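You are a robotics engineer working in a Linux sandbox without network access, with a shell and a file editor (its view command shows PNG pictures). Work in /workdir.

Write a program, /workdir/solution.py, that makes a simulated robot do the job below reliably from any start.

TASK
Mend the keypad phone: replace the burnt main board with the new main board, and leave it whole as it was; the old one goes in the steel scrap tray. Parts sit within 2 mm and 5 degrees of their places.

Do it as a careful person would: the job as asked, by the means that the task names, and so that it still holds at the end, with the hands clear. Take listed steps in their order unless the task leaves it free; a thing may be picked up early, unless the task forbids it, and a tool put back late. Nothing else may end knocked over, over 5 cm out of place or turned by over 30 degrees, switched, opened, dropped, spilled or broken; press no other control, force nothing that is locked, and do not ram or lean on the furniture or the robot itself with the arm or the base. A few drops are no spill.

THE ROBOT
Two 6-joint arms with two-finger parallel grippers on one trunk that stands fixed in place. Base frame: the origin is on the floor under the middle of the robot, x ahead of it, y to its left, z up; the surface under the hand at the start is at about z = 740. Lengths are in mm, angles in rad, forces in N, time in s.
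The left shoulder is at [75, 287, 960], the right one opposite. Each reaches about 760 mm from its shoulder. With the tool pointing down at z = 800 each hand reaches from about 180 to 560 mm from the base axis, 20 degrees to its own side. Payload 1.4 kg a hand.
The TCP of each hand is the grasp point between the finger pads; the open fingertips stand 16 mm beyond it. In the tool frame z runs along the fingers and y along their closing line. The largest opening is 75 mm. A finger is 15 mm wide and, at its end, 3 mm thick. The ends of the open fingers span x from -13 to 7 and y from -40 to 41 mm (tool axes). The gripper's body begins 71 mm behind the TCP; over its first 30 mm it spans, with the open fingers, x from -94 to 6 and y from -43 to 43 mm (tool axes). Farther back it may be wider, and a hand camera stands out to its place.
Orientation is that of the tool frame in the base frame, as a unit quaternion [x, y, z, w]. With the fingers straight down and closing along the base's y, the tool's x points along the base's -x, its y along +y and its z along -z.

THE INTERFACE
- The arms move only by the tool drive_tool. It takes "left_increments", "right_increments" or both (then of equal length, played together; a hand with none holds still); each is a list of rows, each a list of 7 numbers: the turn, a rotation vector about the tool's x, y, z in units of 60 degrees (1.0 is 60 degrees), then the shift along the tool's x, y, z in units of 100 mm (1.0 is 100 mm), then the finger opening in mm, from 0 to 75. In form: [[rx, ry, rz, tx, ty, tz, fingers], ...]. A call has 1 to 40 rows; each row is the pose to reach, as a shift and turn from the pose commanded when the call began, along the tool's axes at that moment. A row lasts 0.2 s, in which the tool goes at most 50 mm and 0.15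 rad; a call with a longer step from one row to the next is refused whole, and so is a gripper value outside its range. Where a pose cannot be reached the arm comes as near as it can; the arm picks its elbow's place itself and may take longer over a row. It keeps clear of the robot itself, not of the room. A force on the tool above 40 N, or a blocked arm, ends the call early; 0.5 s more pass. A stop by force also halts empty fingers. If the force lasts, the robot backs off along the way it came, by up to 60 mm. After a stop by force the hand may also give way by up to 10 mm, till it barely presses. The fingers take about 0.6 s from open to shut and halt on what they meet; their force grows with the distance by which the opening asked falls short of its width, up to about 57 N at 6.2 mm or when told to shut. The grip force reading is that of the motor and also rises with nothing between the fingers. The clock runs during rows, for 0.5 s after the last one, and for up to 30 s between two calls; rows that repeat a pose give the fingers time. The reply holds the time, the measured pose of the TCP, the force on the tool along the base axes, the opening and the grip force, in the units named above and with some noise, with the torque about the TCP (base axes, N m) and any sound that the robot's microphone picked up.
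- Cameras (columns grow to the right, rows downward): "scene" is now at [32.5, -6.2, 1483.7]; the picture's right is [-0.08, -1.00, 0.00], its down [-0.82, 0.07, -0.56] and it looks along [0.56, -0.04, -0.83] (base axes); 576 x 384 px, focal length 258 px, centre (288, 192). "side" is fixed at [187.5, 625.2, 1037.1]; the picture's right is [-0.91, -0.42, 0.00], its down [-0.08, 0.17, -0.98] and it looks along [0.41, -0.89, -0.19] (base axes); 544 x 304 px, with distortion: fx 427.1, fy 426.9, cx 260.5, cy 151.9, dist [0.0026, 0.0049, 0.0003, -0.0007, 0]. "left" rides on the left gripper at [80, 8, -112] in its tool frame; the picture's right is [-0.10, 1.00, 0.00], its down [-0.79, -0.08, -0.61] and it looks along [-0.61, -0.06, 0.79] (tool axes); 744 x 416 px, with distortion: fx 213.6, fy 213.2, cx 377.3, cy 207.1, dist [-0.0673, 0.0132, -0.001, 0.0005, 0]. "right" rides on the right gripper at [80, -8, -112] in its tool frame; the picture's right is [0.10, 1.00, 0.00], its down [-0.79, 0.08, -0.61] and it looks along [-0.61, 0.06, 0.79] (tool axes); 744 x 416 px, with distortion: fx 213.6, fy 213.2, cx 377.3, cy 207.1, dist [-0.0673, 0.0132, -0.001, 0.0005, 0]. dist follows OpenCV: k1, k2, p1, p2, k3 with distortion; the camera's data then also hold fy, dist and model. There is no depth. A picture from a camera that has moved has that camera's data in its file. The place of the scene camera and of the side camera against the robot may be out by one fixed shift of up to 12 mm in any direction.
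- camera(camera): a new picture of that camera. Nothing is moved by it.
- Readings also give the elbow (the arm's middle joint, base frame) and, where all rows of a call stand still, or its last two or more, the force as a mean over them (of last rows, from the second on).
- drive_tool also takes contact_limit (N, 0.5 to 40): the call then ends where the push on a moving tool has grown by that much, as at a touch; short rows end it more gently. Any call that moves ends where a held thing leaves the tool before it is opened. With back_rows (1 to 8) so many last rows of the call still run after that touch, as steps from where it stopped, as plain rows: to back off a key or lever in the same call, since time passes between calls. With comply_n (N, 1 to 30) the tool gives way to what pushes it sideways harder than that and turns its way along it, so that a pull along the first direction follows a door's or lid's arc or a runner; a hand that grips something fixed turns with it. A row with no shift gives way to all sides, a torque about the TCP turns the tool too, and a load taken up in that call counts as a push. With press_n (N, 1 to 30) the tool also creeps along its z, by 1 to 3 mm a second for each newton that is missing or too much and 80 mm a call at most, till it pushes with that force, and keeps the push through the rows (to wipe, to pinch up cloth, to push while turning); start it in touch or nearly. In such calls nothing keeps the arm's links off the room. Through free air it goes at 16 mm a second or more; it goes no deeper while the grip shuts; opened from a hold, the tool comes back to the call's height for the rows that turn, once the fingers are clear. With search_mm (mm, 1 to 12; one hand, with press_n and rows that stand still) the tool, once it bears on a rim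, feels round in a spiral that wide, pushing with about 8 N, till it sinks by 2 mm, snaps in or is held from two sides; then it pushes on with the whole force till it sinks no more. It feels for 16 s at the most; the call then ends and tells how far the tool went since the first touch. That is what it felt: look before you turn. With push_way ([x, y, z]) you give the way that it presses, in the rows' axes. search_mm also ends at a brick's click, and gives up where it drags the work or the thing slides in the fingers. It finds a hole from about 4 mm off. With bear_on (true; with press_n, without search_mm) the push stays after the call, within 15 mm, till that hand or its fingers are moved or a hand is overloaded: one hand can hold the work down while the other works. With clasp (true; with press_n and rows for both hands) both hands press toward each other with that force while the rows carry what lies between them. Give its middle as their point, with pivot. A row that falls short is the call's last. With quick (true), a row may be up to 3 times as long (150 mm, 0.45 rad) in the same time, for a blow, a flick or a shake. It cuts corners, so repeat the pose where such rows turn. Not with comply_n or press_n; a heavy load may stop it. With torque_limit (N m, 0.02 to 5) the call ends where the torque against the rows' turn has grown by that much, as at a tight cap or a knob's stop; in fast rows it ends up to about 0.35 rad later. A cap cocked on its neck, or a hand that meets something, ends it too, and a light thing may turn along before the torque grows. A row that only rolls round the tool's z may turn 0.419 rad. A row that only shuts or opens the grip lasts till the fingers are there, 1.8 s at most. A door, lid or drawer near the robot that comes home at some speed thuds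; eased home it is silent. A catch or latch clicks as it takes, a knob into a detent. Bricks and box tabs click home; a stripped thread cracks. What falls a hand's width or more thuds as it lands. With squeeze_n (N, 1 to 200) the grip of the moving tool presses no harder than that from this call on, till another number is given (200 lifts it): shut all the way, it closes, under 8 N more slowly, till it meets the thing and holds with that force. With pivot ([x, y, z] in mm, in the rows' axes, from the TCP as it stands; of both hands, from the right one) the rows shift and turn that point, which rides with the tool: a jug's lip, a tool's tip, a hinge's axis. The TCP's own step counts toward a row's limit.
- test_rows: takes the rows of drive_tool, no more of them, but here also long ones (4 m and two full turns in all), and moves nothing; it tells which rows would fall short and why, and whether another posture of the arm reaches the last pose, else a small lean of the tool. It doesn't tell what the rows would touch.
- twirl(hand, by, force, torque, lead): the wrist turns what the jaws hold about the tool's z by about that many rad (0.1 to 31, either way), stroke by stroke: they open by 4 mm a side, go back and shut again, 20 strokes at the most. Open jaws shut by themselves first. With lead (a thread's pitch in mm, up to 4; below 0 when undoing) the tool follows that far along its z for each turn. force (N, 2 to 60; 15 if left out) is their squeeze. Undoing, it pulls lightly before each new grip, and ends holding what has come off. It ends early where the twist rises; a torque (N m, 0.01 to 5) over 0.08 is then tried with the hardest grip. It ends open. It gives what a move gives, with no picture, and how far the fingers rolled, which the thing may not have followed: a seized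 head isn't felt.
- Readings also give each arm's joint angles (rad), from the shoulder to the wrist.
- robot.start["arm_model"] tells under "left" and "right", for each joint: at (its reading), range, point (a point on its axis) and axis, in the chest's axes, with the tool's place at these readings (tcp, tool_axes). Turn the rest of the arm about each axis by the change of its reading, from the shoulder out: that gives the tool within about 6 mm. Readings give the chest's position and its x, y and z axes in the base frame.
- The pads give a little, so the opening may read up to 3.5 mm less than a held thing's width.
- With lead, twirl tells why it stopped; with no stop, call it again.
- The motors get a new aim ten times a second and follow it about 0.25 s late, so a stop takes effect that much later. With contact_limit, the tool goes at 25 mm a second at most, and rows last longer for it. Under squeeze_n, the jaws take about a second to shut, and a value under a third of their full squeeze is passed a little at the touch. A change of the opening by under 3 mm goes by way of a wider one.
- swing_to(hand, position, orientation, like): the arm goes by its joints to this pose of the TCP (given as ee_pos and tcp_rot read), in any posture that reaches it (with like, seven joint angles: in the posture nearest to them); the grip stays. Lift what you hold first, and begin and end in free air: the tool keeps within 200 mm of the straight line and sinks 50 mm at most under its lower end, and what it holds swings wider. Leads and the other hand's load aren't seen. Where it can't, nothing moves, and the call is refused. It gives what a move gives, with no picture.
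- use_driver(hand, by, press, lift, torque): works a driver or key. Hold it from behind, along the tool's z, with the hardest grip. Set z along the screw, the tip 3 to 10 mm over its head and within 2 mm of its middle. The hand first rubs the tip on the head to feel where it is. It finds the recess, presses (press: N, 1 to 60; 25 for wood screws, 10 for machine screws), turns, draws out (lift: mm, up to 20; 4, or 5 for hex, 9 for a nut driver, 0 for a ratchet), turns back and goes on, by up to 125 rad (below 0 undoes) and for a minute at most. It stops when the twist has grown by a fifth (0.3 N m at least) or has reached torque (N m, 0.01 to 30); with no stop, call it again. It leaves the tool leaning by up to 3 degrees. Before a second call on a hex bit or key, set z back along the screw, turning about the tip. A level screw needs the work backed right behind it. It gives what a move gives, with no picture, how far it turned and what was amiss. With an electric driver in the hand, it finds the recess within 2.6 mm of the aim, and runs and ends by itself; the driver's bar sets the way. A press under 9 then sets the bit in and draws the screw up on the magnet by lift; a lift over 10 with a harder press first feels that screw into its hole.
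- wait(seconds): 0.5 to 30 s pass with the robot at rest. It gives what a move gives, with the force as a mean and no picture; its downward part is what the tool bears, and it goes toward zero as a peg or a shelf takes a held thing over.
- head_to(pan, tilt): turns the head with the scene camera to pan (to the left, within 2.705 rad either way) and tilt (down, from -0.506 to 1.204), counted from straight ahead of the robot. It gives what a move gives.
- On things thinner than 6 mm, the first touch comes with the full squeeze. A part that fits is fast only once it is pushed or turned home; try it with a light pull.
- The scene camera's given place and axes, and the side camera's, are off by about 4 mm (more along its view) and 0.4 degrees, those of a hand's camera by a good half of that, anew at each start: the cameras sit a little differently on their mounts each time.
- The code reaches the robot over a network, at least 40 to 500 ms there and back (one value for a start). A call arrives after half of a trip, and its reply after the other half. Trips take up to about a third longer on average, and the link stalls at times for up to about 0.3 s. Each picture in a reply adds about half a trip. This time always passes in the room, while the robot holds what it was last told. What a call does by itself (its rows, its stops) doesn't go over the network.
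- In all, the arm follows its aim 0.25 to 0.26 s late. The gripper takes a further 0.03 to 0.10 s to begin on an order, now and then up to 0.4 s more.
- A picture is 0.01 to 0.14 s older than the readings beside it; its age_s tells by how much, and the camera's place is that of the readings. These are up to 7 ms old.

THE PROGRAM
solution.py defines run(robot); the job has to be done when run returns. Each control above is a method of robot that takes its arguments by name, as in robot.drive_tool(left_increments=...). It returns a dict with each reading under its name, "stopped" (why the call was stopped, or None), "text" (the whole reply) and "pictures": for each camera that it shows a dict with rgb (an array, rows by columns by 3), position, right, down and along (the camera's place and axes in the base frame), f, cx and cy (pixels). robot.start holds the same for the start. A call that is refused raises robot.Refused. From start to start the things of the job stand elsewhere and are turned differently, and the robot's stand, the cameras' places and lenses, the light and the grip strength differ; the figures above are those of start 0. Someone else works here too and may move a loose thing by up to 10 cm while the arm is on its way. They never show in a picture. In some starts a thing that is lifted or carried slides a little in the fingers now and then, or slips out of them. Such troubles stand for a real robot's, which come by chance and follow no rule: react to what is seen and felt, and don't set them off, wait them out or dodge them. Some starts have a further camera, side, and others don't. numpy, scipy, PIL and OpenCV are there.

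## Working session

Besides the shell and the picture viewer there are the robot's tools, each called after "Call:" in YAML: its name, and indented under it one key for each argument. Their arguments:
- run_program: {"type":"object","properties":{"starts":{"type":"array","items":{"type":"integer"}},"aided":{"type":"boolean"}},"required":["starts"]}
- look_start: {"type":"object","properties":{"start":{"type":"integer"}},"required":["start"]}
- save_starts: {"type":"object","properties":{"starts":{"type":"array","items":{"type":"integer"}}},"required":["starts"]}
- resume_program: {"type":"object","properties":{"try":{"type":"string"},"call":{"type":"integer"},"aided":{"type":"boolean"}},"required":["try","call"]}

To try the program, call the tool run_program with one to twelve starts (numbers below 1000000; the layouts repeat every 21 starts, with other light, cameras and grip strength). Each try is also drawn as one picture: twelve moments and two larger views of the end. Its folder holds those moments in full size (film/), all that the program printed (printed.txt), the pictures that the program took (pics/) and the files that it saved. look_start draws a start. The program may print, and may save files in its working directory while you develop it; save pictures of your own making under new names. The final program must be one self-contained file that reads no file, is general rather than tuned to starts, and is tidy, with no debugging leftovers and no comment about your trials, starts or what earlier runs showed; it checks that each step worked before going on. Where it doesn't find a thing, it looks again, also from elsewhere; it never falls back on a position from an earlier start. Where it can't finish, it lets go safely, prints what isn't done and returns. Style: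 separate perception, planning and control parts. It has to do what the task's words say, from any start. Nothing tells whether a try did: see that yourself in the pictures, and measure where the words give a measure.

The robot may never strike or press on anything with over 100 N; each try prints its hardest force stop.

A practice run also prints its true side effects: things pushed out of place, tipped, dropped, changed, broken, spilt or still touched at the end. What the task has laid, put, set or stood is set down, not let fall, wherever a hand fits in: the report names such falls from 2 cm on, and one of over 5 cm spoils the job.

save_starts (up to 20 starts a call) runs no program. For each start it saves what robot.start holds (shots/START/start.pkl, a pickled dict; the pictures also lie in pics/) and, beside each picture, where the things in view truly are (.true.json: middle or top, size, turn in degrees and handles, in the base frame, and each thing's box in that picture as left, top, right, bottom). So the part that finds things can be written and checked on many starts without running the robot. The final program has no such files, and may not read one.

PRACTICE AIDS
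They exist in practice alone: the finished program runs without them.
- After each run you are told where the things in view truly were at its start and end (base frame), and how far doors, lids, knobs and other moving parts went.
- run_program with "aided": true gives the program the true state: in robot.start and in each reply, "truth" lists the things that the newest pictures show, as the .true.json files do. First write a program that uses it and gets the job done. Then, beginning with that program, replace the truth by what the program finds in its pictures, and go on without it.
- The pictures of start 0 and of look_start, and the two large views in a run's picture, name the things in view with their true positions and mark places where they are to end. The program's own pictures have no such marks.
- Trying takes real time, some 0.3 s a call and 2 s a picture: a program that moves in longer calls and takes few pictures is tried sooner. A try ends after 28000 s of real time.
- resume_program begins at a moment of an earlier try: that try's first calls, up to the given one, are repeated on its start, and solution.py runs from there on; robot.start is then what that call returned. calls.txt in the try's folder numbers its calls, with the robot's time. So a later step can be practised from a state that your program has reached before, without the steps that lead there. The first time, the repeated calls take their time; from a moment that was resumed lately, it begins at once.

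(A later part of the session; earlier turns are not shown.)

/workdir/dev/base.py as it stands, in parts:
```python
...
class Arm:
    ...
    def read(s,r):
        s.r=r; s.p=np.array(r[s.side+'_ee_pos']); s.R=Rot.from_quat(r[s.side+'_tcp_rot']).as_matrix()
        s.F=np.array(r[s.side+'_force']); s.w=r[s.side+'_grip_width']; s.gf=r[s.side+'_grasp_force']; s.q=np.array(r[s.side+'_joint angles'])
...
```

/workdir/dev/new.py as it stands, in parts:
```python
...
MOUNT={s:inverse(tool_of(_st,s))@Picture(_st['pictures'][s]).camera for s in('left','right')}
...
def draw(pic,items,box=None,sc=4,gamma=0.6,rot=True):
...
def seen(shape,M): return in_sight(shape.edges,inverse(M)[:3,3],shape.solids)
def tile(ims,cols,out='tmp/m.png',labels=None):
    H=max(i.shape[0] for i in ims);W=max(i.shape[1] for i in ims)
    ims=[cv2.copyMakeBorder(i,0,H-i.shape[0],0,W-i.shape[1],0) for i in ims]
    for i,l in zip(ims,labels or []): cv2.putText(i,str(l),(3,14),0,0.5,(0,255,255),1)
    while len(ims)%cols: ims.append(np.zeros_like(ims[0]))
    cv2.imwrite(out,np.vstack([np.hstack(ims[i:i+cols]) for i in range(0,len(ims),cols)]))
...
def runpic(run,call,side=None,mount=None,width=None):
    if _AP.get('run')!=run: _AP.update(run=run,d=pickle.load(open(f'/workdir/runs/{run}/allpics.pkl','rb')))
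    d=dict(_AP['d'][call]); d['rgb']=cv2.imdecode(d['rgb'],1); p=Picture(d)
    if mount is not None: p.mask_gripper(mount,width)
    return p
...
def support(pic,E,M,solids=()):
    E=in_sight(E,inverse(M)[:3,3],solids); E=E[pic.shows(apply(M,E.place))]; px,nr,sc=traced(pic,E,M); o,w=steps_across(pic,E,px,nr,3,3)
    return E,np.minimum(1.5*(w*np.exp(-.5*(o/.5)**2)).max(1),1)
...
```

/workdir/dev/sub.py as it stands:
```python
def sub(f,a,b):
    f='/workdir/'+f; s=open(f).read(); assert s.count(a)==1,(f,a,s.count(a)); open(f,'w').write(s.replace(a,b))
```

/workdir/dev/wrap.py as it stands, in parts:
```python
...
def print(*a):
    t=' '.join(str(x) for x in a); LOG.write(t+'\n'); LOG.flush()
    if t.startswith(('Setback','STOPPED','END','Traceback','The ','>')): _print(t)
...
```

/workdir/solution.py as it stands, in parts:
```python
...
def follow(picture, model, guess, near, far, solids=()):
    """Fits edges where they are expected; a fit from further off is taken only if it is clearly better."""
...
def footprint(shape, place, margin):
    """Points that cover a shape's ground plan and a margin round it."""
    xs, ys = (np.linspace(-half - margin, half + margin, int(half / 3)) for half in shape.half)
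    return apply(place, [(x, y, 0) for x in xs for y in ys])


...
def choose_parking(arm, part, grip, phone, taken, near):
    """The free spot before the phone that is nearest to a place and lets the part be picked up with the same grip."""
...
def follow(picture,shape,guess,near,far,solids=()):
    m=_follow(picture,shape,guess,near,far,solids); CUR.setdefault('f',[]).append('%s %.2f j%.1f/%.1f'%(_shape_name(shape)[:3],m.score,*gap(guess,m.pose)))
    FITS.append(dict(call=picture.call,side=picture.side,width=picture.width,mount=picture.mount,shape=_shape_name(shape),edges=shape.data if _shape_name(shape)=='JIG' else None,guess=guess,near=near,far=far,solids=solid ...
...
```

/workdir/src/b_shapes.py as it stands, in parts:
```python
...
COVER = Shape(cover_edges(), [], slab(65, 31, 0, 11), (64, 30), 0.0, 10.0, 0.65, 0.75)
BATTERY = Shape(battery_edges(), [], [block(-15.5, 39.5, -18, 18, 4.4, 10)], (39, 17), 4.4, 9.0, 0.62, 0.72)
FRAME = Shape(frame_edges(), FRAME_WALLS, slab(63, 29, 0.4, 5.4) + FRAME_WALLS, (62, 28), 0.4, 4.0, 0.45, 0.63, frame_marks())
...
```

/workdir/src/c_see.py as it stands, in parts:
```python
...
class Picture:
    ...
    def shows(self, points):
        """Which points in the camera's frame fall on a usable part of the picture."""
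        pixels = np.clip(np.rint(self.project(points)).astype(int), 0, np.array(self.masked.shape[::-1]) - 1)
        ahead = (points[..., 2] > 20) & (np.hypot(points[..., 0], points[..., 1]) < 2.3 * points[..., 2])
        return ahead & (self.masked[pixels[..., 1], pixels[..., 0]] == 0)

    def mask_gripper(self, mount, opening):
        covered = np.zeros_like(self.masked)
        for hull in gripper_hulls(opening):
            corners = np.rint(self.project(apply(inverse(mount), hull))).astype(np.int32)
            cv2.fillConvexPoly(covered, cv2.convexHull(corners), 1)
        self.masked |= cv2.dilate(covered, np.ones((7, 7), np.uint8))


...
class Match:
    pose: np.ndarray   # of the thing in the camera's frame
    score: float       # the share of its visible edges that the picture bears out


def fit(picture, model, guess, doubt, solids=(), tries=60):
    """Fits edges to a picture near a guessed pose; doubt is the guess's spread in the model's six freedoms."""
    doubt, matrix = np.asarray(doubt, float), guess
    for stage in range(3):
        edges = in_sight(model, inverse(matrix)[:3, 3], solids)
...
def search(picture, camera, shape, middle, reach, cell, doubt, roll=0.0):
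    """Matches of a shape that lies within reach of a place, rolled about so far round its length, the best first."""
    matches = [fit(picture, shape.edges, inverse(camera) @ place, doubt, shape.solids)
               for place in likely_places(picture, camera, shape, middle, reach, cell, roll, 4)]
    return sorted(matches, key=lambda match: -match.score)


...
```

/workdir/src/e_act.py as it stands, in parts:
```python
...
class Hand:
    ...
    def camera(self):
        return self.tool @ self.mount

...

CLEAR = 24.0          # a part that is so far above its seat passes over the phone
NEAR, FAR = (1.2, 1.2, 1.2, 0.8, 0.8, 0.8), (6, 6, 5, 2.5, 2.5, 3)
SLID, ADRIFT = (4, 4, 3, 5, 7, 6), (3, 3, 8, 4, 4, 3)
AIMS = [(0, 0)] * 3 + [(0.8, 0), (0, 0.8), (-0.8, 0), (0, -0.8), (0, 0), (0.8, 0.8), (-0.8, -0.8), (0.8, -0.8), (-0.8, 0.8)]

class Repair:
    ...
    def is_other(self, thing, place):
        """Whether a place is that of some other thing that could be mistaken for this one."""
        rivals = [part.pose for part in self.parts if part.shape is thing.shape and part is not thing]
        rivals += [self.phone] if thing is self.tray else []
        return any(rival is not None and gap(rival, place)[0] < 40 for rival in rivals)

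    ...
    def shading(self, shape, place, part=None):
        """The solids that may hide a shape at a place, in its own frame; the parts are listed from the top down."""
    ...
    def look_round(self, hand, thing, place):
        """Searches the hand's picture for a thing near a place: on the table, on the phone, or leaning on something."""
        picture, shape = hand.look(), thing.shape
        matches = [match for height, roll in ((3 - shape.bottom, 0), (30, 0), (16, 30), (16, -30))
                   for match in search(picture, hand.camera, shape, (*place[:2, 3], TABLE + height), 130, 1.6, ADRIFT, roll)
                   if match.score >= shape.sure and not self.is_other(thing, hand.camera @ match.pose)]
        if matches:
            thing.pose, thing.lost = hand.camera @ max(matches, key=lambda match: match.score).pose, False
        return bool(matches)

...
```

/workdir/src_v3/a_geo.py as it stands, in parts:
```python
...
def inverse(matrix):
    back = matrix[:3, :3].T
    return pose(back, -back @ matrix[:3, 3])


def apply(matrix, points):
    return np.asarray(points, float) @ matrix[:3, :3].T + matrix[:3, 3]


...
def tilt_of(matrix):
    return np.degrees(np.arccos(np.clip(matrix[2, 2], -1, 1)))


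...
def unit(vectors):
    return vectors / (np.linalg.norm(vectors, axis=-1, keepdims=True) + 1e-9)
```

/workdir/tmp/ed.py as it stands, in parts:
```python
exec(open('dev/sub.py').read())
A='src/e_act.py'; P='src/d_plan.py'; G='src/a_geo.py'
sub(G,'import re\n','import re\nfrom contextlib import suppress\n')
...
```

```bash
cd /workdir; echo ==17; grep -A16 "drop back" runs/034_start17/log.txt | cut -c1-150 | grep -v search | head -6; echo ==5; grep -A70 "drop middle" runs/034_start5/log.txt | cut -c1-150| grep -v search | head -14;  grep "search FRAME" runs/034_start5/log.txt | cut -c1-130 | tail -4; echo ==7;  grep -A100 "drop back" runs/034_start7/log.txt | cut -c1-150 | grep -v search | grep -B1 -A3 "Setback"; echo ==10; grep -A22 "drop back" runs/034_start10/log.txt | cut -c1-150 | grep -v search | head -12
```

```text
==17
> drop back cover 483 [493.1 19.4 792.4]
Setback: the back cover left the fingers.
==5
> drop middle frame 465 [474.0 164.0 794.5]
Setback: the middle frame left the fingers.
    grip middle frame left lean 15 ease 0.95
  #65 inspect JIG 0.84 j1.8/1.3 FRA 0.59 j19.8/2.7 seat[-7.2 -2.3 16.5 -1.2 1.1 -0.3] tips[ 3.5 -4.2 20.3 19.2] T[400, 168, 753] -81/168
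  #68 reach_r JIG 0.93 j0.9/0.3 FRA 0.56 j3.5/0.9 seat[-7.0 -1.9 13.0 -0.3 0.7 -0.2] tips[-2.3 -0.6 5.4 4.7] T[400, 168, 753] -81/168
  #70 reach_r JIG 0.92 j0.2/0.3 FRA 0.54 j1.1/0.6 seat[-6.9 -2.1 11.9 0.2 0.4 -0.1] tips[-3.1 -0.0 2.4 2.2] T[400, 168, 753] -81/168
Setback: the fingers missed the middle frame.
    grip middle frame left lean 15 ease 0.95
  #93 inspect JIG 0.82 j1.9/1.1 FRA 0.57 j8.9/3.2 seat[ 4.3 0.4 0.4 -0.8 -0.4 0.1] tips[-5.0 -7.3 34.5 32.6] T[400, 168, 753] -81/168
  #95 reach_r JIG 0.80 j1.2/0.5 FRA 0.56 j2.9/0.8 seat[ 6.1 0.6 -1.9 -0.4 0.3 0.1] tips[-4.2 -0.9 3.6 3.7] T[400, 168, 753] -81/168
  #99 reach_r JIG 0.79 j0.6/0.1 FRA 0.59 j0.1/0.5 seat[ 6.0 0.6 -1.9 0.1 0.5 0.1] tips[-2.5 0.8 2.5 2.2] T[400, 168, 753] -81/168
Setback: the fingers missed the middle frame.
    search FRAME 0.34 [448. 103. 745.] -178 t4 | 0.33 [445. -20. 747.] -178 t1 | 0.32 [372. 120. 753.] -89 t2
    search FRAME 0.63 [505. 117. 771.] -90 t4 | 0.62 [505. 128. 771.] -88 t4 | 0.61 [506. 117. 770.] 90 t4
    search FRAME 0.77 [462. 130. 755.] 91 t28 | 0.71 [507. 122. 753.] 88 t32 | 0.39 [512. 121. 746.] -88 t30
    search FRAME 0.77 [507. 121. 752.] -88 t32 | 0.76 [461. 131. 756.] -89 t28 | 0.45 [509. 115. 758.] 89 t30
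==7
> drop back cover 452 [465.6 11.8 791.8]
Setback: the back cover left the fingers.
    grip back cover left lean 15 ease 0.95
  #35 inspect JIG 0.89 j2.7/1.0 COV 0.99 j4.5/0.9 at[458.4 8.3 744.1] y-87 t8.2 tips[-5.9 5.9 38.6 38.6] T[441, 14, 750] -88/8
  #40 reach_r JIG 0.87 j2.1/0.3 COV 0.99 j0.5/0.2 at[458.3 8.5 744.5] y-87 t8.0 tips[-4.4 5.1 22.9 24.7] T[441, 14, 750] -88/8
--
  #70 reach_r JIG 0.87 j1.8/0.1 COV 0.99 j0.1/0.0 at[458.2 8.5 744.4] y-87 t8.0 tips[-1.8 8.6 19.7 22.4] T[441, 14, 750] -88/8
Setback: the fingers do not settle round the back cover.
    grip back cover left lean 15 ease 0.95
  #88 inspect JIG 0.88 j4.3/1.3 COV 0.99 j4.2/7.5 at[455.3 7.2 743.6] y-87 t7.1 tips[-4.4 7.6 41.3 34.4] T[438, 13, 750] -88/8
  #93 reach_r JIG 0.87 j1.8/0.3 COV 0.99 j0.6/0.2 at[455.3 7.4 744.1] y-87 t7.3 tips[-3.5 7.4 23.1 25.2] T[438, 13, 750] -88/8
--
  #123 reach_r JIG 0.87 j0.3/0.1 COV 0.99 j0.1/0.1 at[455.4 7.4 744.1] y-87 t7.6 tips[-0.9 10.3 19.5 22.6] T[438, 13, 750] -88/8
Setback: the fingers do not settle round the back cover.
    grip back cover left lean 15 ease 0.95
  #141 inspect JIG 0.87 j3.2/1.5 COV 0.99 j2.8/7.9 at[452.5 6.4 743.3] y-87 t6.8 tips[-3.2 6.9 42.2 35.1] T[435, 12, 750] -88/8
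  #146 reach_r JIG 0.86 j1.0/0.2 COV 0.99 j0.5/0.3 at[452.6 6.5 743.8] y-87 t7.0 tips[-4.0 5.4 17.9 19.6] T[435, 12, 750] -88/8
--
  #176 reach_r JIG 0.86 j0.4/0.1 COV 0.99 j0.1/0.0 at[452.6 6.5 743.9] y-87 t7.2 tips[-3.1 5.9 17.0 19.3] T[435, 12, 750] -88/8
Setback: the fingers do not settle round the back cover.
    grip back cover left lean 15 ease 0.95
  #194 inspect JIG 0.86 j4.0/1.1 COV 0.99 j3.1/7.0 at[450.8 5.8 743.1] y-87 t7.1 tips[-3.2 8.3 42.1 35.2] T[433, 11, 750] -88/8
  #196 reach_r COV 0.99 j2.1/0.8 at[449.8 4.2 744.2] y-87 t7.7 tips[-4.0 0.3 1.0 0.6] T[433, 11, 750] -88/8
==10
> drop back cover 483 [491.9 62.7 794.7]
Setback: the back cover left the fingers.
    grip back cover left lean 15 ease 0.95
  #30 inspect COV 0.99 j2.4/1.3 at[464.6 60.0 759.5] y-93 t40.9 tips[-6.6 4.8 36.4 35.7] T[455, 65, 764] -92/42
  #35 reach_r JIG 0.87 j1.7/0.3 COV 0.99 j3.0/0.6 at[465.6 62.8 759.8] y-93 t41.5 tips[-2.2 3.8 5.3 6.0] T[455, 65, 764] -92/42
  #40 reach_r JIG 0.90 j0.3/0.1 COV 0.99 j0.1/0.1 at[465.6 62.8 759.7] y-93 t41.6 tips[-2.2 3.8 5.3 6.6] T[455, 65, 764] -92/42
  #45 reach_r JIG 0.89 j0.3/0.2 COV 0.99 j0.0/0.1 at[465.6 62.8 759.7] y-93 t41.7 tips[-2.8 3.1 5.9 7.2] T[455, 65, 764] -92/42
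  #50 reach_r JIG 0.89 j0.3/0.1 COV 1.00 j0.1/0.1 at[465.6 62.8 759.8] y-93 t41.7 tips[-3.0 3.0 6.1 7.1] T[455, 65, 764] -92/42
  #55 reach_r JIG 0.90 j0.3/0.2 COV 0.98 j0.1/0.1 at[465.7 62.8 759.7] y-93 t41.7 tips[-2.9 3.4 5.8 7.2] T[455, 65, 764] -92/42
  #60 reach_r JIG 0.90 j0.4/0.1 COV 0.98 j0.0/0.1 at[465.7 62.8 759.7] y-93 t41.7 tips[-3.1 3.9 5.3 6.6] T[455, 65, 764] -92/42
  #63 lift COV 1.00 j3.8/0.8 JIG 0.84 j2.0/0.5 at[467.6 64.5 782.8] y-93 t40.8 tips[-3.0 -0.2 5.6 7.2] T[457, 66, 787] -92/41
  #70 park COV 0.97 j0.4/0.8 at[385.3 61.9 739.2] y-91 t0.4 tips[-4.5 -0.8 33.6 35.5] T[378, 66, 746] -90/0
```

```bash
cd /workdir; cat > tmp/t_fp.py <<'E'
exec(open('dev/new.py').read())
run='034_start5'; P=pickle.load(open(f'runs/{run}/allpics.pkl','rb')); c=sorted(P)[-1]
p=runpic(run,c); p.mask_gripper(MOUNT['left'],75); ims=[]
for mid in ((380,200),(380,0),(560,200),(505,117)):
  for h,r in ((16,30),(16,-30)):
    for m in search(p,p.camera,FRAME,(*mid,740+h),130,1.6,(3,3,8,4,4,3),r)[:2]:
        W=p.camera@m.pose; E=seen(FRAME,m.pose); sh=p.shows(apply(m.pose,E.place))
        if m.score>0.66 and len(ims)<4:
            print(mid,r,'%.2f'%m.score,W[:3,3].round(),tilt_of(W).round(),len(FRAME.edges),len(E),sh.sum())
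            E,g=support(p,FRAME.edges,m.pose,FRAME.solids); ims.append(draw(p,[(E[g>0.6],m.pose,(0,255,0)),(E[g<=0.6],m.pose,(0,0,255))],sc=3))
ims.append((255*(p.image[::-1,::-1,::-1]/255)**0.7).astype(np.uint8))
tile(ims,3)
E
python3 tmp/t_fp.py
```

```text
(560, 200) 30 0.79 [444. 106. 753.] 30.0 390 174 174
(560, 200) 30 0.79 [665. 241. 757.] 32.0 390 135 135
(560, 200) -30 0.88 [666. 224. 758.] 32.0 390 137 137
(560, 200) -30 0.81 [665. 237. 758.] 32.0 390 138 138
```

View /workdir/tmp/m.png

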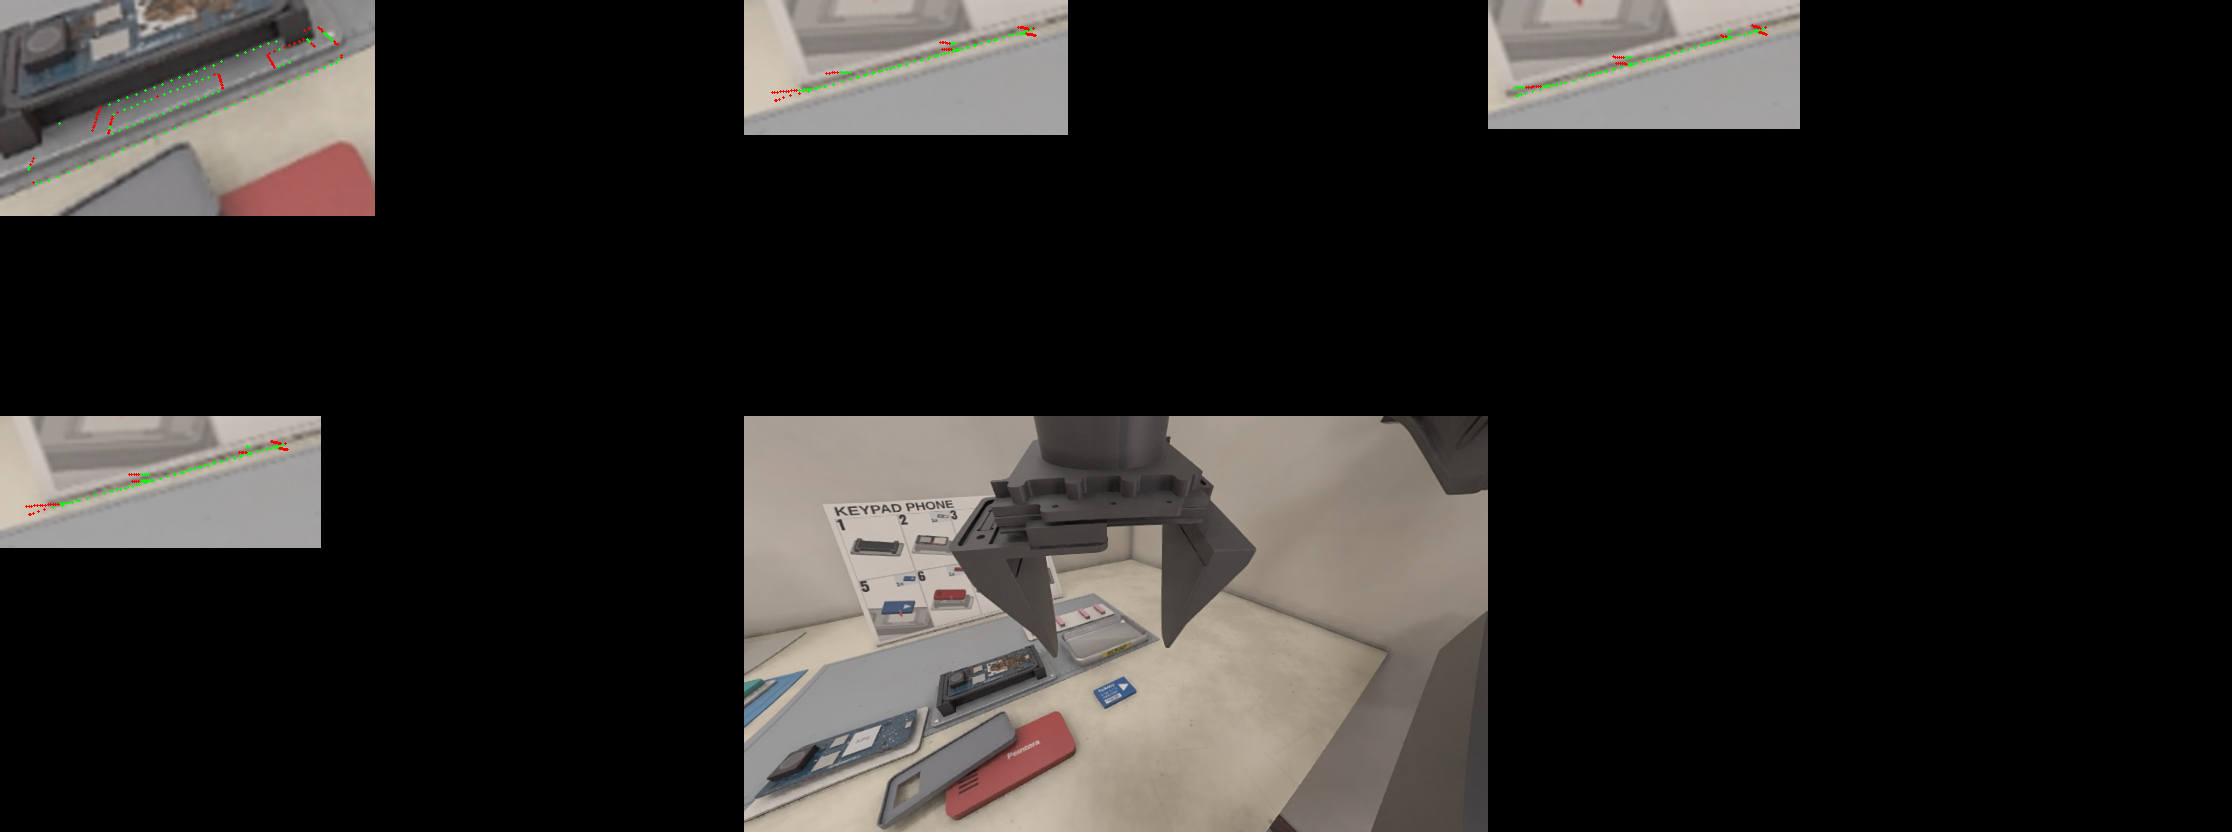

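```bash
cd /workdir; cat > tmp/t_mv.py <<'E'
exec(open('dev/new.py').read())
SH={'battery':BATTERY,'middle frame':FRAME,'back cover':COVER}
def best(p,shape,mid):
    out=[]
    for h,r in ((3-shape.bottom,0),(30,0),(16,30),(16,-30)):
        for m in search(p,p.camera,shape,(*mid,740+h),130,1.6,(3,3,8,4,4,3),r):
            W=p.camera@m.pose; out.append((m.score,unit(inverse(m.pose)[:3,3])[2],W,r))
    return sorted(out,key=lambda o:-o[0])
for f in sorted(glob.glob('runs/02[478]_*/log.txt')):
    run=f.split('/')[1]; t=open(f).read()
    m=re.search(r'#(\d+) inspect [^\n]*at\[\s*(\S+)\s+(\S+)[^\n]*\nSetback: the (battery|middle frame|back cover) is not seen',t)
    if not m or not os.path.exists(f'runs/{run}/allpics.pkl'): continue
    P=pickle.load(open(f'runs/{run}/allpics.pkl','rb')); c=[c for c in sorted(P) if c>int(m[1])][1]
    nxt=re.search(r'T(\[[^\]]*\])',t[m.end():])
    p=runpic(run,c); p.mask_gripper(MOUNT['left'],60); o=best(p,SH[m[4]],(float(m[2]),float(m[3])))
    far=[x for x in o if np.linalg.norm(x[2][:2,3]-o[0][2][:2,3])>45]
    print(run,m[4],nxt and nxt[1],' | '.join('%.2f f%.2f %s t%d'%(s,fa,W[:3,3].round().astype(int),tilt_of(W)) for s,fa,W,r in [o[0]]+far[:2]))
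p=runpic('034_start5',sorted(pickle.load(open('runs/034_start5/allpics.pkl','rb')))[-1]); p.mask_gripper(MOUNT['left'],75)
print(' | '.join('%.2f f%.2f %s t%d'%(s,fa,W[:3,3].round().astype(int),tilt_of(W)) for s,fa,W,r in best(p,FRAME,(505,117))[:8]))
E
python3 tmp/t_mv.py
```

```text
Traceback (most recent call last):
  File "/workdir/tmp/t_mv.py", line 13, in <module>
    P=pickle.load(open(f'runs/{run}/allpics.pkl','rb')); c=[c for c in sorted(P) if c>int(m[1])][1]
                                                           ~~~~~~~~~~~~~~~~~~~~~~~~~~~~~~~~~~~~~^^^
IndexError: list index out of range
```

```bash
cd /workdir; sed -i "s/c=\[c for c in sorted(P) if c>int(m\[1\])\]\[1\]/c=([c for c in sorted(P) if c>int(m[1])]+[0,0])[1]\n    if not c: continue/" tmp/t_mv.py; python3 tmp/t_mv.py
```

```text
027_start34 middle frame [316, -116, 744] 0.79 f0.90 [312 -98 740] t2 | 0.48 f0.62 [ 469 -154  770] t1 | 0.48 f0.22 [ 478 -158  755] t28
028_start35412 middle frame [347, 245, 744] 0.91 f0.86 [347 249 745] t1 | 0.43 f0.72 [434 234 773] t3 | 0.43 f0.90 [456 228 750] t21
028_start418439 middle frame [346, -125, 744] 0.88 f0.83 [ 347 -139  750] t2 | 0.57 f0.59 [503  46 770] t3 | 0.52 f0.59 [506  51 767] t3
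028_start467586 middle frame [330, -232, 744] 0.90 f0.91 [ 331 -236  739] t1 | 0.51 f0.63 [ 515 -285  739] t1 | 0.51 f0.61 [ 483 -283  772] t2
028_start812440 back cover [380, 86, 746] 0.96 f0.84 [373 100 733] t4 | 0.45 f0.94 [312 123 771] t0 | 0.40 f0.93 [330 130 745] t0
0.64 f0.61 [519 117 742] t1 | 0.62 f0.67 [498 117 746] t2 | 0.59 f0.61 [519 117 742] t1 | 0.57 f0.59 [468 113 772] t4 | 0.55 f0.61 [519 134 742] t1 | 0.55 f0.60 [432 245 770] t2 | 0.53 f0.59 [471 112 769] t4 | 0.48 f0.84 [503 116 747] t20
```

```bash
cd /workdir; python3 - <<'E'
exec(open('dev/sub.py').read())
sub('src/c_see.py','''    score: float       # the share of its visible edges that the picture bears out
''','''    score: float       # the share of its visible edges that the picture bears out

    @property
    def edge_on(self):
        """Whether the thing is seen so flat that any few parallel lines would bear it out."""
        return unit(inverse(self.pose)[:3, 3])[2] < 0.5
''')
sub('src/e_act.py',"if match.score >= shape.sure and not self.is_other(thing, hand.camera @ match.pose)]","if match.score >= shape.sure and not match.edge_on and not self.is_other(thing, hand.camera @ match.pose)]")
E
sed -n '/def transfer/,/def withdraw/p' src/e_act.py; cat src/[a-e]_*.py > solution.py; python3 -m py_compile solution.py; python3 -m pyflakes solution.py 2>/dev/null; awk 'length>135' solution.py | wc -l
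```

```text
    def transfer(self, part, put):
        """Picks a part up and puts it somewhere; after a setback it is looked for and taken afresh."""
        for attempt in range(10):
            try:
                if attempt:
                    self.recover(part)
                    if put == self.install and self.is_seated(part, 2.5):
                        self.inspect(part, self.plan(part, put))
                        if self.is_home(part):
                            return
                self.pick(part, self.plan(part, put))
                put(self.hand, part)
                return
            except (Setback, self.robot.Refused) as setback:
                print(f"Setback: {setback}.")
        raise Stuck(f"the {part.name} could not be handled")

    def plan(self, part, put):
        """Chooses the hand and the grip for a part."""
        fine = [part.pose] + ([self.phone] if put == self.install else [])
        side, grip, ease = choose_grip(self.arms, part, fine, [self.in_tray()] if put == self.scrap else [])
        if ease < 0.3:
            raise Stuck(f"the {part.name} lies out of reach")
        if not self.use(side).sightings and not self.find_jig(self.hand):
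            raise Stuck(f"the {side} hand cannot see the jig")
        return grip

    def recover(self, part):
        """Frees the hand, and finds the part and whatever else has been missed."""
        hand = self.hand
        self.free(hand, part.opening)
        self.find_jig(hand)
        if self.tray.lost:
            self.locate(self.tray, hand.side)
        self.locate(part, hand.side)

    def free(self, hand, opening):
        """Sets down what a hand holds, on the table or else where it came from, and takes the hand off."""
        if hand.load:
            with suppress(Setback, Stuck):
                self.lay_down(hand, self.parking(hand, hand.load, inverse(hand.hold), self.phone))
        if hand.load:
            self.lay_down(hand, hand.origin)
        elif not hand.resting:
            hand.let_go(opening)

    def inspect(self, part, grip):
        """Looks at a part from just above its grip."""
        self.hand.opening = part.opening
        self.hand.travel(part.pose @ shifted(grip, z=34), TABLE + 75)
        self.observe(self.hand, part)

    def pick(self, part, grip):
        hand = self.hand
        self.inspect(part, grip)
        if not self.reach_round(hand, part, grip):
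            if part.pose[2, 3] < self.phone[2, 3] - 5:
                self.slide_clear(hand, part, grip)
            raise Setback(f"the fingers do not settle round the {part.name}")
        hand.set_fingers(part.width - 9)
        if hand.squeeze < 12 or abs(hand.width - part.width) > 1.8:
            raise Setback(f"the fingers missed the {part.name}")
        hand.load, hand.hold, hand.origin = part, inverse(hand.tool) @ part.pose, part.pose
        self.lift(hand, part)

    def reach_round(self, hand, part, grip):
        """Lowers the open fingers on both sides of a part; tells whether they stand well."""
        for slack in (0, 0, 0, 0.4, 0.8, 1.2, 1.5):
            if self.is_seated(part, 2.0):
                part.pose = self.phone
            if self.straddles(hand, part, grip, 0 if part.snapped else slack):
                return True
            hand.settle(part.pose @ grip, (2, 2, 0.9))
            self.observe(hand, part)
        return False

    def straddles(self, hand, part, grip, slack):
        """Whether both fingertips stand where closing them gives a good hold; slack lets it be shallower."""
        tool = inverse(part.pose) @ hand.tool
        tips = apply(tool, [FINGERTIP + (0, side * part.width / 2, 0) for side in (-1, 1)])
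        aside = np.abs(tips.mean(0) - apply(grip, FINGERTIP))[:2].max()
        deep_enough = part.depth[0] <= tips[:, 2].min() and tips[:, 2].max() <= part.depth[1] + slack
        return deep_enough and aside < 3 + slack and gap(tool, grip)[1] < 3 + slack

    def slide_clear(self, hand, part, grip):
        """Slides a part that lies hemmed in to a free spot, with the fingertips bearing on its face."""
        spot = self.parking(hand, part, grip, part.pose)
        touch = shifted(grip, z=part.shape.face - part.point[2])
        hand.let_go(part.opening)
        hand.set_fingers(8.0)
        hand.go(part.pose @ shifted(touch, z=12), stride=8, pause=1)
        hand.go(shifted(part.pose @ touch, z=-16), shifted(spot @ touch, z=-16), stride=4, pause=1)
        part.pose = spot
        hand.relax()
        hand.rise(32, 7)

    def lift(self, hand, part):
        start = hand.tool
        for pull in (CLEAR + 4, 50):
            hand.go(shifted(start, z=pull), stride=2.5, pause=1)
            if hand.tool[2, 3] > start[2, 3] + 12:
                break
        else:
            hand.load = None
            raise Setback(f"the {part.name} does not come free")
        part.snapped = False
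        self.observe(hand)

    def carry(self, hand, place):
        """Takes the held part over the phone's height to a place."""
        tool = place @ inverse(hand.hold)
        hand.travel(tool, tool[2, 3] + self.phone[2, 3] + CLEAR - place[2, 3])

    def lay_down(self, hand, place):
        part = hand.load
        self.carry(hand, shifted(place, z=18))
        hand.go(shifted(place @ inverse(hand.hold), z=-11), stride=4)
        hand.let_go(part.opening)

    def parking(self, hand, part, grip, near):
        taken = [self.clutter] + [footprint(thing.shape, thing.pose, 10) for thing in (*self.parts, self.tray) if thing is not part]
        spot = choose_parking(hand.arm, part, grip, self.phone, np.concatenate(taken), near)
        if spot is None:
            raise Stuck(f"there is no room for the {part.name}")
        return spot

    def park(self, hand, part):
        self.lay_down(hand, self.parking(hand, part, inverse(hand.hold), self.phone))
        self.observe(hand, part)

    def in_tray(self):
        """The burnt board's place in the tray, turned as it was in the phone."""
        yaw = yaw_of(self.phone) + (yaw_of(self.tray.pose) - yaw_of(self.phone) + 90) % 180 - 90
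        return level(*self.tray.pose[:3, 3], yaw)

    def scrap(self, hand, part):
        for _ in range(3):
            expected = self.in_tray()
            self.carry(hand, shifted(expected, z=45))
            self.observe(hand, self.tray)
            if gap(expected, self.in_tray())[0] < 12:
                break
        self.lay_down(hand, self.in_tray())
        self.observe(hand, part)
        corners = apply(inverse(self.tray.pose), footprint(part.shape, part.pose, 0))
        if (np.abs(corners) > (*TRAY.half, 10)).any():
            raise Setback("the burnt board does not lie flat in the tray")

    def install(self, hand, part):
        self.carry(hand, shifted(self.phone, z=CLEAR + 4))
        self.observe(hand)
        for aim in AIMS:
            seat = self.phone @ pose(position=(*aim, 0))
            self.line_up(hand, part, shifted(seat, z=part.hover))
            for force in (3, 7):
                hand.ease_in(seat @ inverse(hand.hold), force)
                self.observe(hand)
                if self.is_home(part) or np.abs(self.misfit(part)[:2]).max() > 1.6:
                    break
            if self.is_home(part):
                break
            hand.rise(part.hover + 4, 5)
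        else:
            raise Setback(f"the {part.name} does not go into its seat")
        hand.let_go(part.opening)
        self.observe(hand, part)
        if not self.is_home(part):
            raise Setback(f"the {part.name} is not in its seat")

    def line_up(self, hand, part, place):
        for _ in range(3):
            hand.settle(place @ inverse(hand.hold), (1.0, 1.0, 2.5))
            self.observe(hand)
            off = twist_of(inverse(place) @ part.pose)
            if np.abs(off[:2]).max() < 1.2 and np.abs(off[3:]).max() < 1.0:
                return

    def withdraw(self):
2
```

```bash
cd /workdir; awk 'length>128 {print FILENAME": "FNR": "$0}' src/*.py
```

```text
src/b_shapes.py: 137:     for x, z, facing, outward in ((-18, 4.25, -1, -1), (-18, 8.7, -1, 1), (-15, 4.25, 1, -1), (-15, 8.7, 1, 1), (39, 8.7, -1, 1),
src/e_act.py: 208:         matches = search(picture, picture.camera, thing.shape, (*BENCH, TABLE + height), BENCH_REACH, 3.0, (3, 3, 3, 0.5, 0.5, 2))
src/e_act.py: 281:             match = follow(picture, part.shape.edges, inverse(hand.mount) @ hand.hold, NEAR, SLID, self.shading(part.shape, part.pose, part))
src/e_act.py: 293:             match = follow(picture, thing.shape.edges, inverse(hand.camera) @ thing.pose, NEAR, FAR, self.shading(thing.shape, thing.pose, thing))
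src/e_act.py: 467:         taken = [self.clutter] + [footprint(thing.shape, thing.pose, 10) for thing in (*self.parts, self.tray) if thing is not part]
```

```bash
cd /workdir; python3 - <<'E'
exec(open('dev/sub.py').read())
sub('src/b_shapes.py','''(-15, 8.7, 1, 1), (39, 8.7, -1, 1),
                                  (41.8, 4.25, 1, -1), (41.8, 8.7, 1, 1), (-60.1, 5.4, -1, -1), (60, 5.4, 1, -1)):''','''(-15, 8.7, 1, 1),
                                  (39, 8.7, -1, 1), (41.8, 4.25, 1, -1), (41.8, 8.7, 1, 1),
                                  (-60.1, 5.4, -1, -1), (60, 5.4, 1, -1)):''')
f='src/e_act.py'
sub(f,'''NEAR, FAR = (1.2, 1.2, 1.2, 0.8, 0.8, 0.8), (6, 6, 5, 2.5, 2.5, 3)
SLID, ADRIFT = (4, 4, 3, 5, 7, 6), (3, 3, 8, 4, 4, 3)
AIMS''','''# How far a guessed pose may be off, in three shifts and three turns:
NEAR = (1.2, 1.2, 1.2, 0.8, 0.8, 0.8)     # of a thing that has just been seen
FAR = (6, 6, 5, 2.5, 2.5, 3)              # after the hand has travelled
SLID = (4, 4, 3, 5, 7, 6)                 # of a part in the fingers
SPOTTED = (3, 3, 3, 0.5, 0.5, 2)          # from a search in the scene camera's picture
ADRIFT = (3, 3, 8, 4, 4, 3)               # from a search in a hand camera's picture
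# The places round a seat's middle that are tried one after the other:
AIMS''')
sub(f,"BENCH_REACH, 3.0, (3, 3, 3, 0.5, 0.5, 2))","BENCH_REACH, 3.0, SPOTTED)")
sub(f,'''            match = follow(picture, part.shape.edges, inverse(hand.mount) @ hand.hold, NEAR, SLID, self.shading(part.shape, part.pose, part))
''','''            solids = self.shading(part.shape, part.pose, part)
            match = follow(picture, part.shape.edges, inverse(hand.mount) @ hand.hold, NEAR, SLID, solids)
''')
sub(f,'''            match = follow(picture, thing.shape.edges, inverse(hand.camera) @ thing.pose, NEAR, FAR, self.shading(thing.shape, thing.pose, thing))
''','''            solids = self.shading(thing.shape, thing.pose, thing)
            match = follow(picture, thing.shape.edges, inverse(hand.camera) @ thing.pose, NEAR, FAR, solids)
''')
sub(f,'''        taken = [self.clutter] + [footprint(thing.shape, thing.pose, 10) for thing in (*self.parts, self.tray) if thing is not part]
        spot = choose_parking(hand.arm, part, grip, self.phone, np.concatenate(taken), near)
''','''        others = [footprint(thing.shape, thing.pose, 10) for thing in (*self.parts, self.tray) if thing is not part]
        spot = choose_parking(hand.arm, part, grip, self.phone, np.concatenate([self.clutter, *others]), near)
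''')
sub(f,"CLEAR = 24.0          # a part that is so far above its seat passes over the phone\n","CLEAR = 24.0   # a part that is so far above its seat passes over the phone\n\n")
sub(f,"ADRIFT = (3, 3, 8, 4, 4, 3)               # from a search in a hand camera's picture\n","ADRIFT = (3, 3, 8, 4, 4, 3)               # from a search in a hand camera's picture\n\n")
E
cat src/[a-e]_*.py > solution.py; python3 -m py_compile solution.py; cp -r src src_v4; wc -l solution.py
```

```text
1243 solution.py
```

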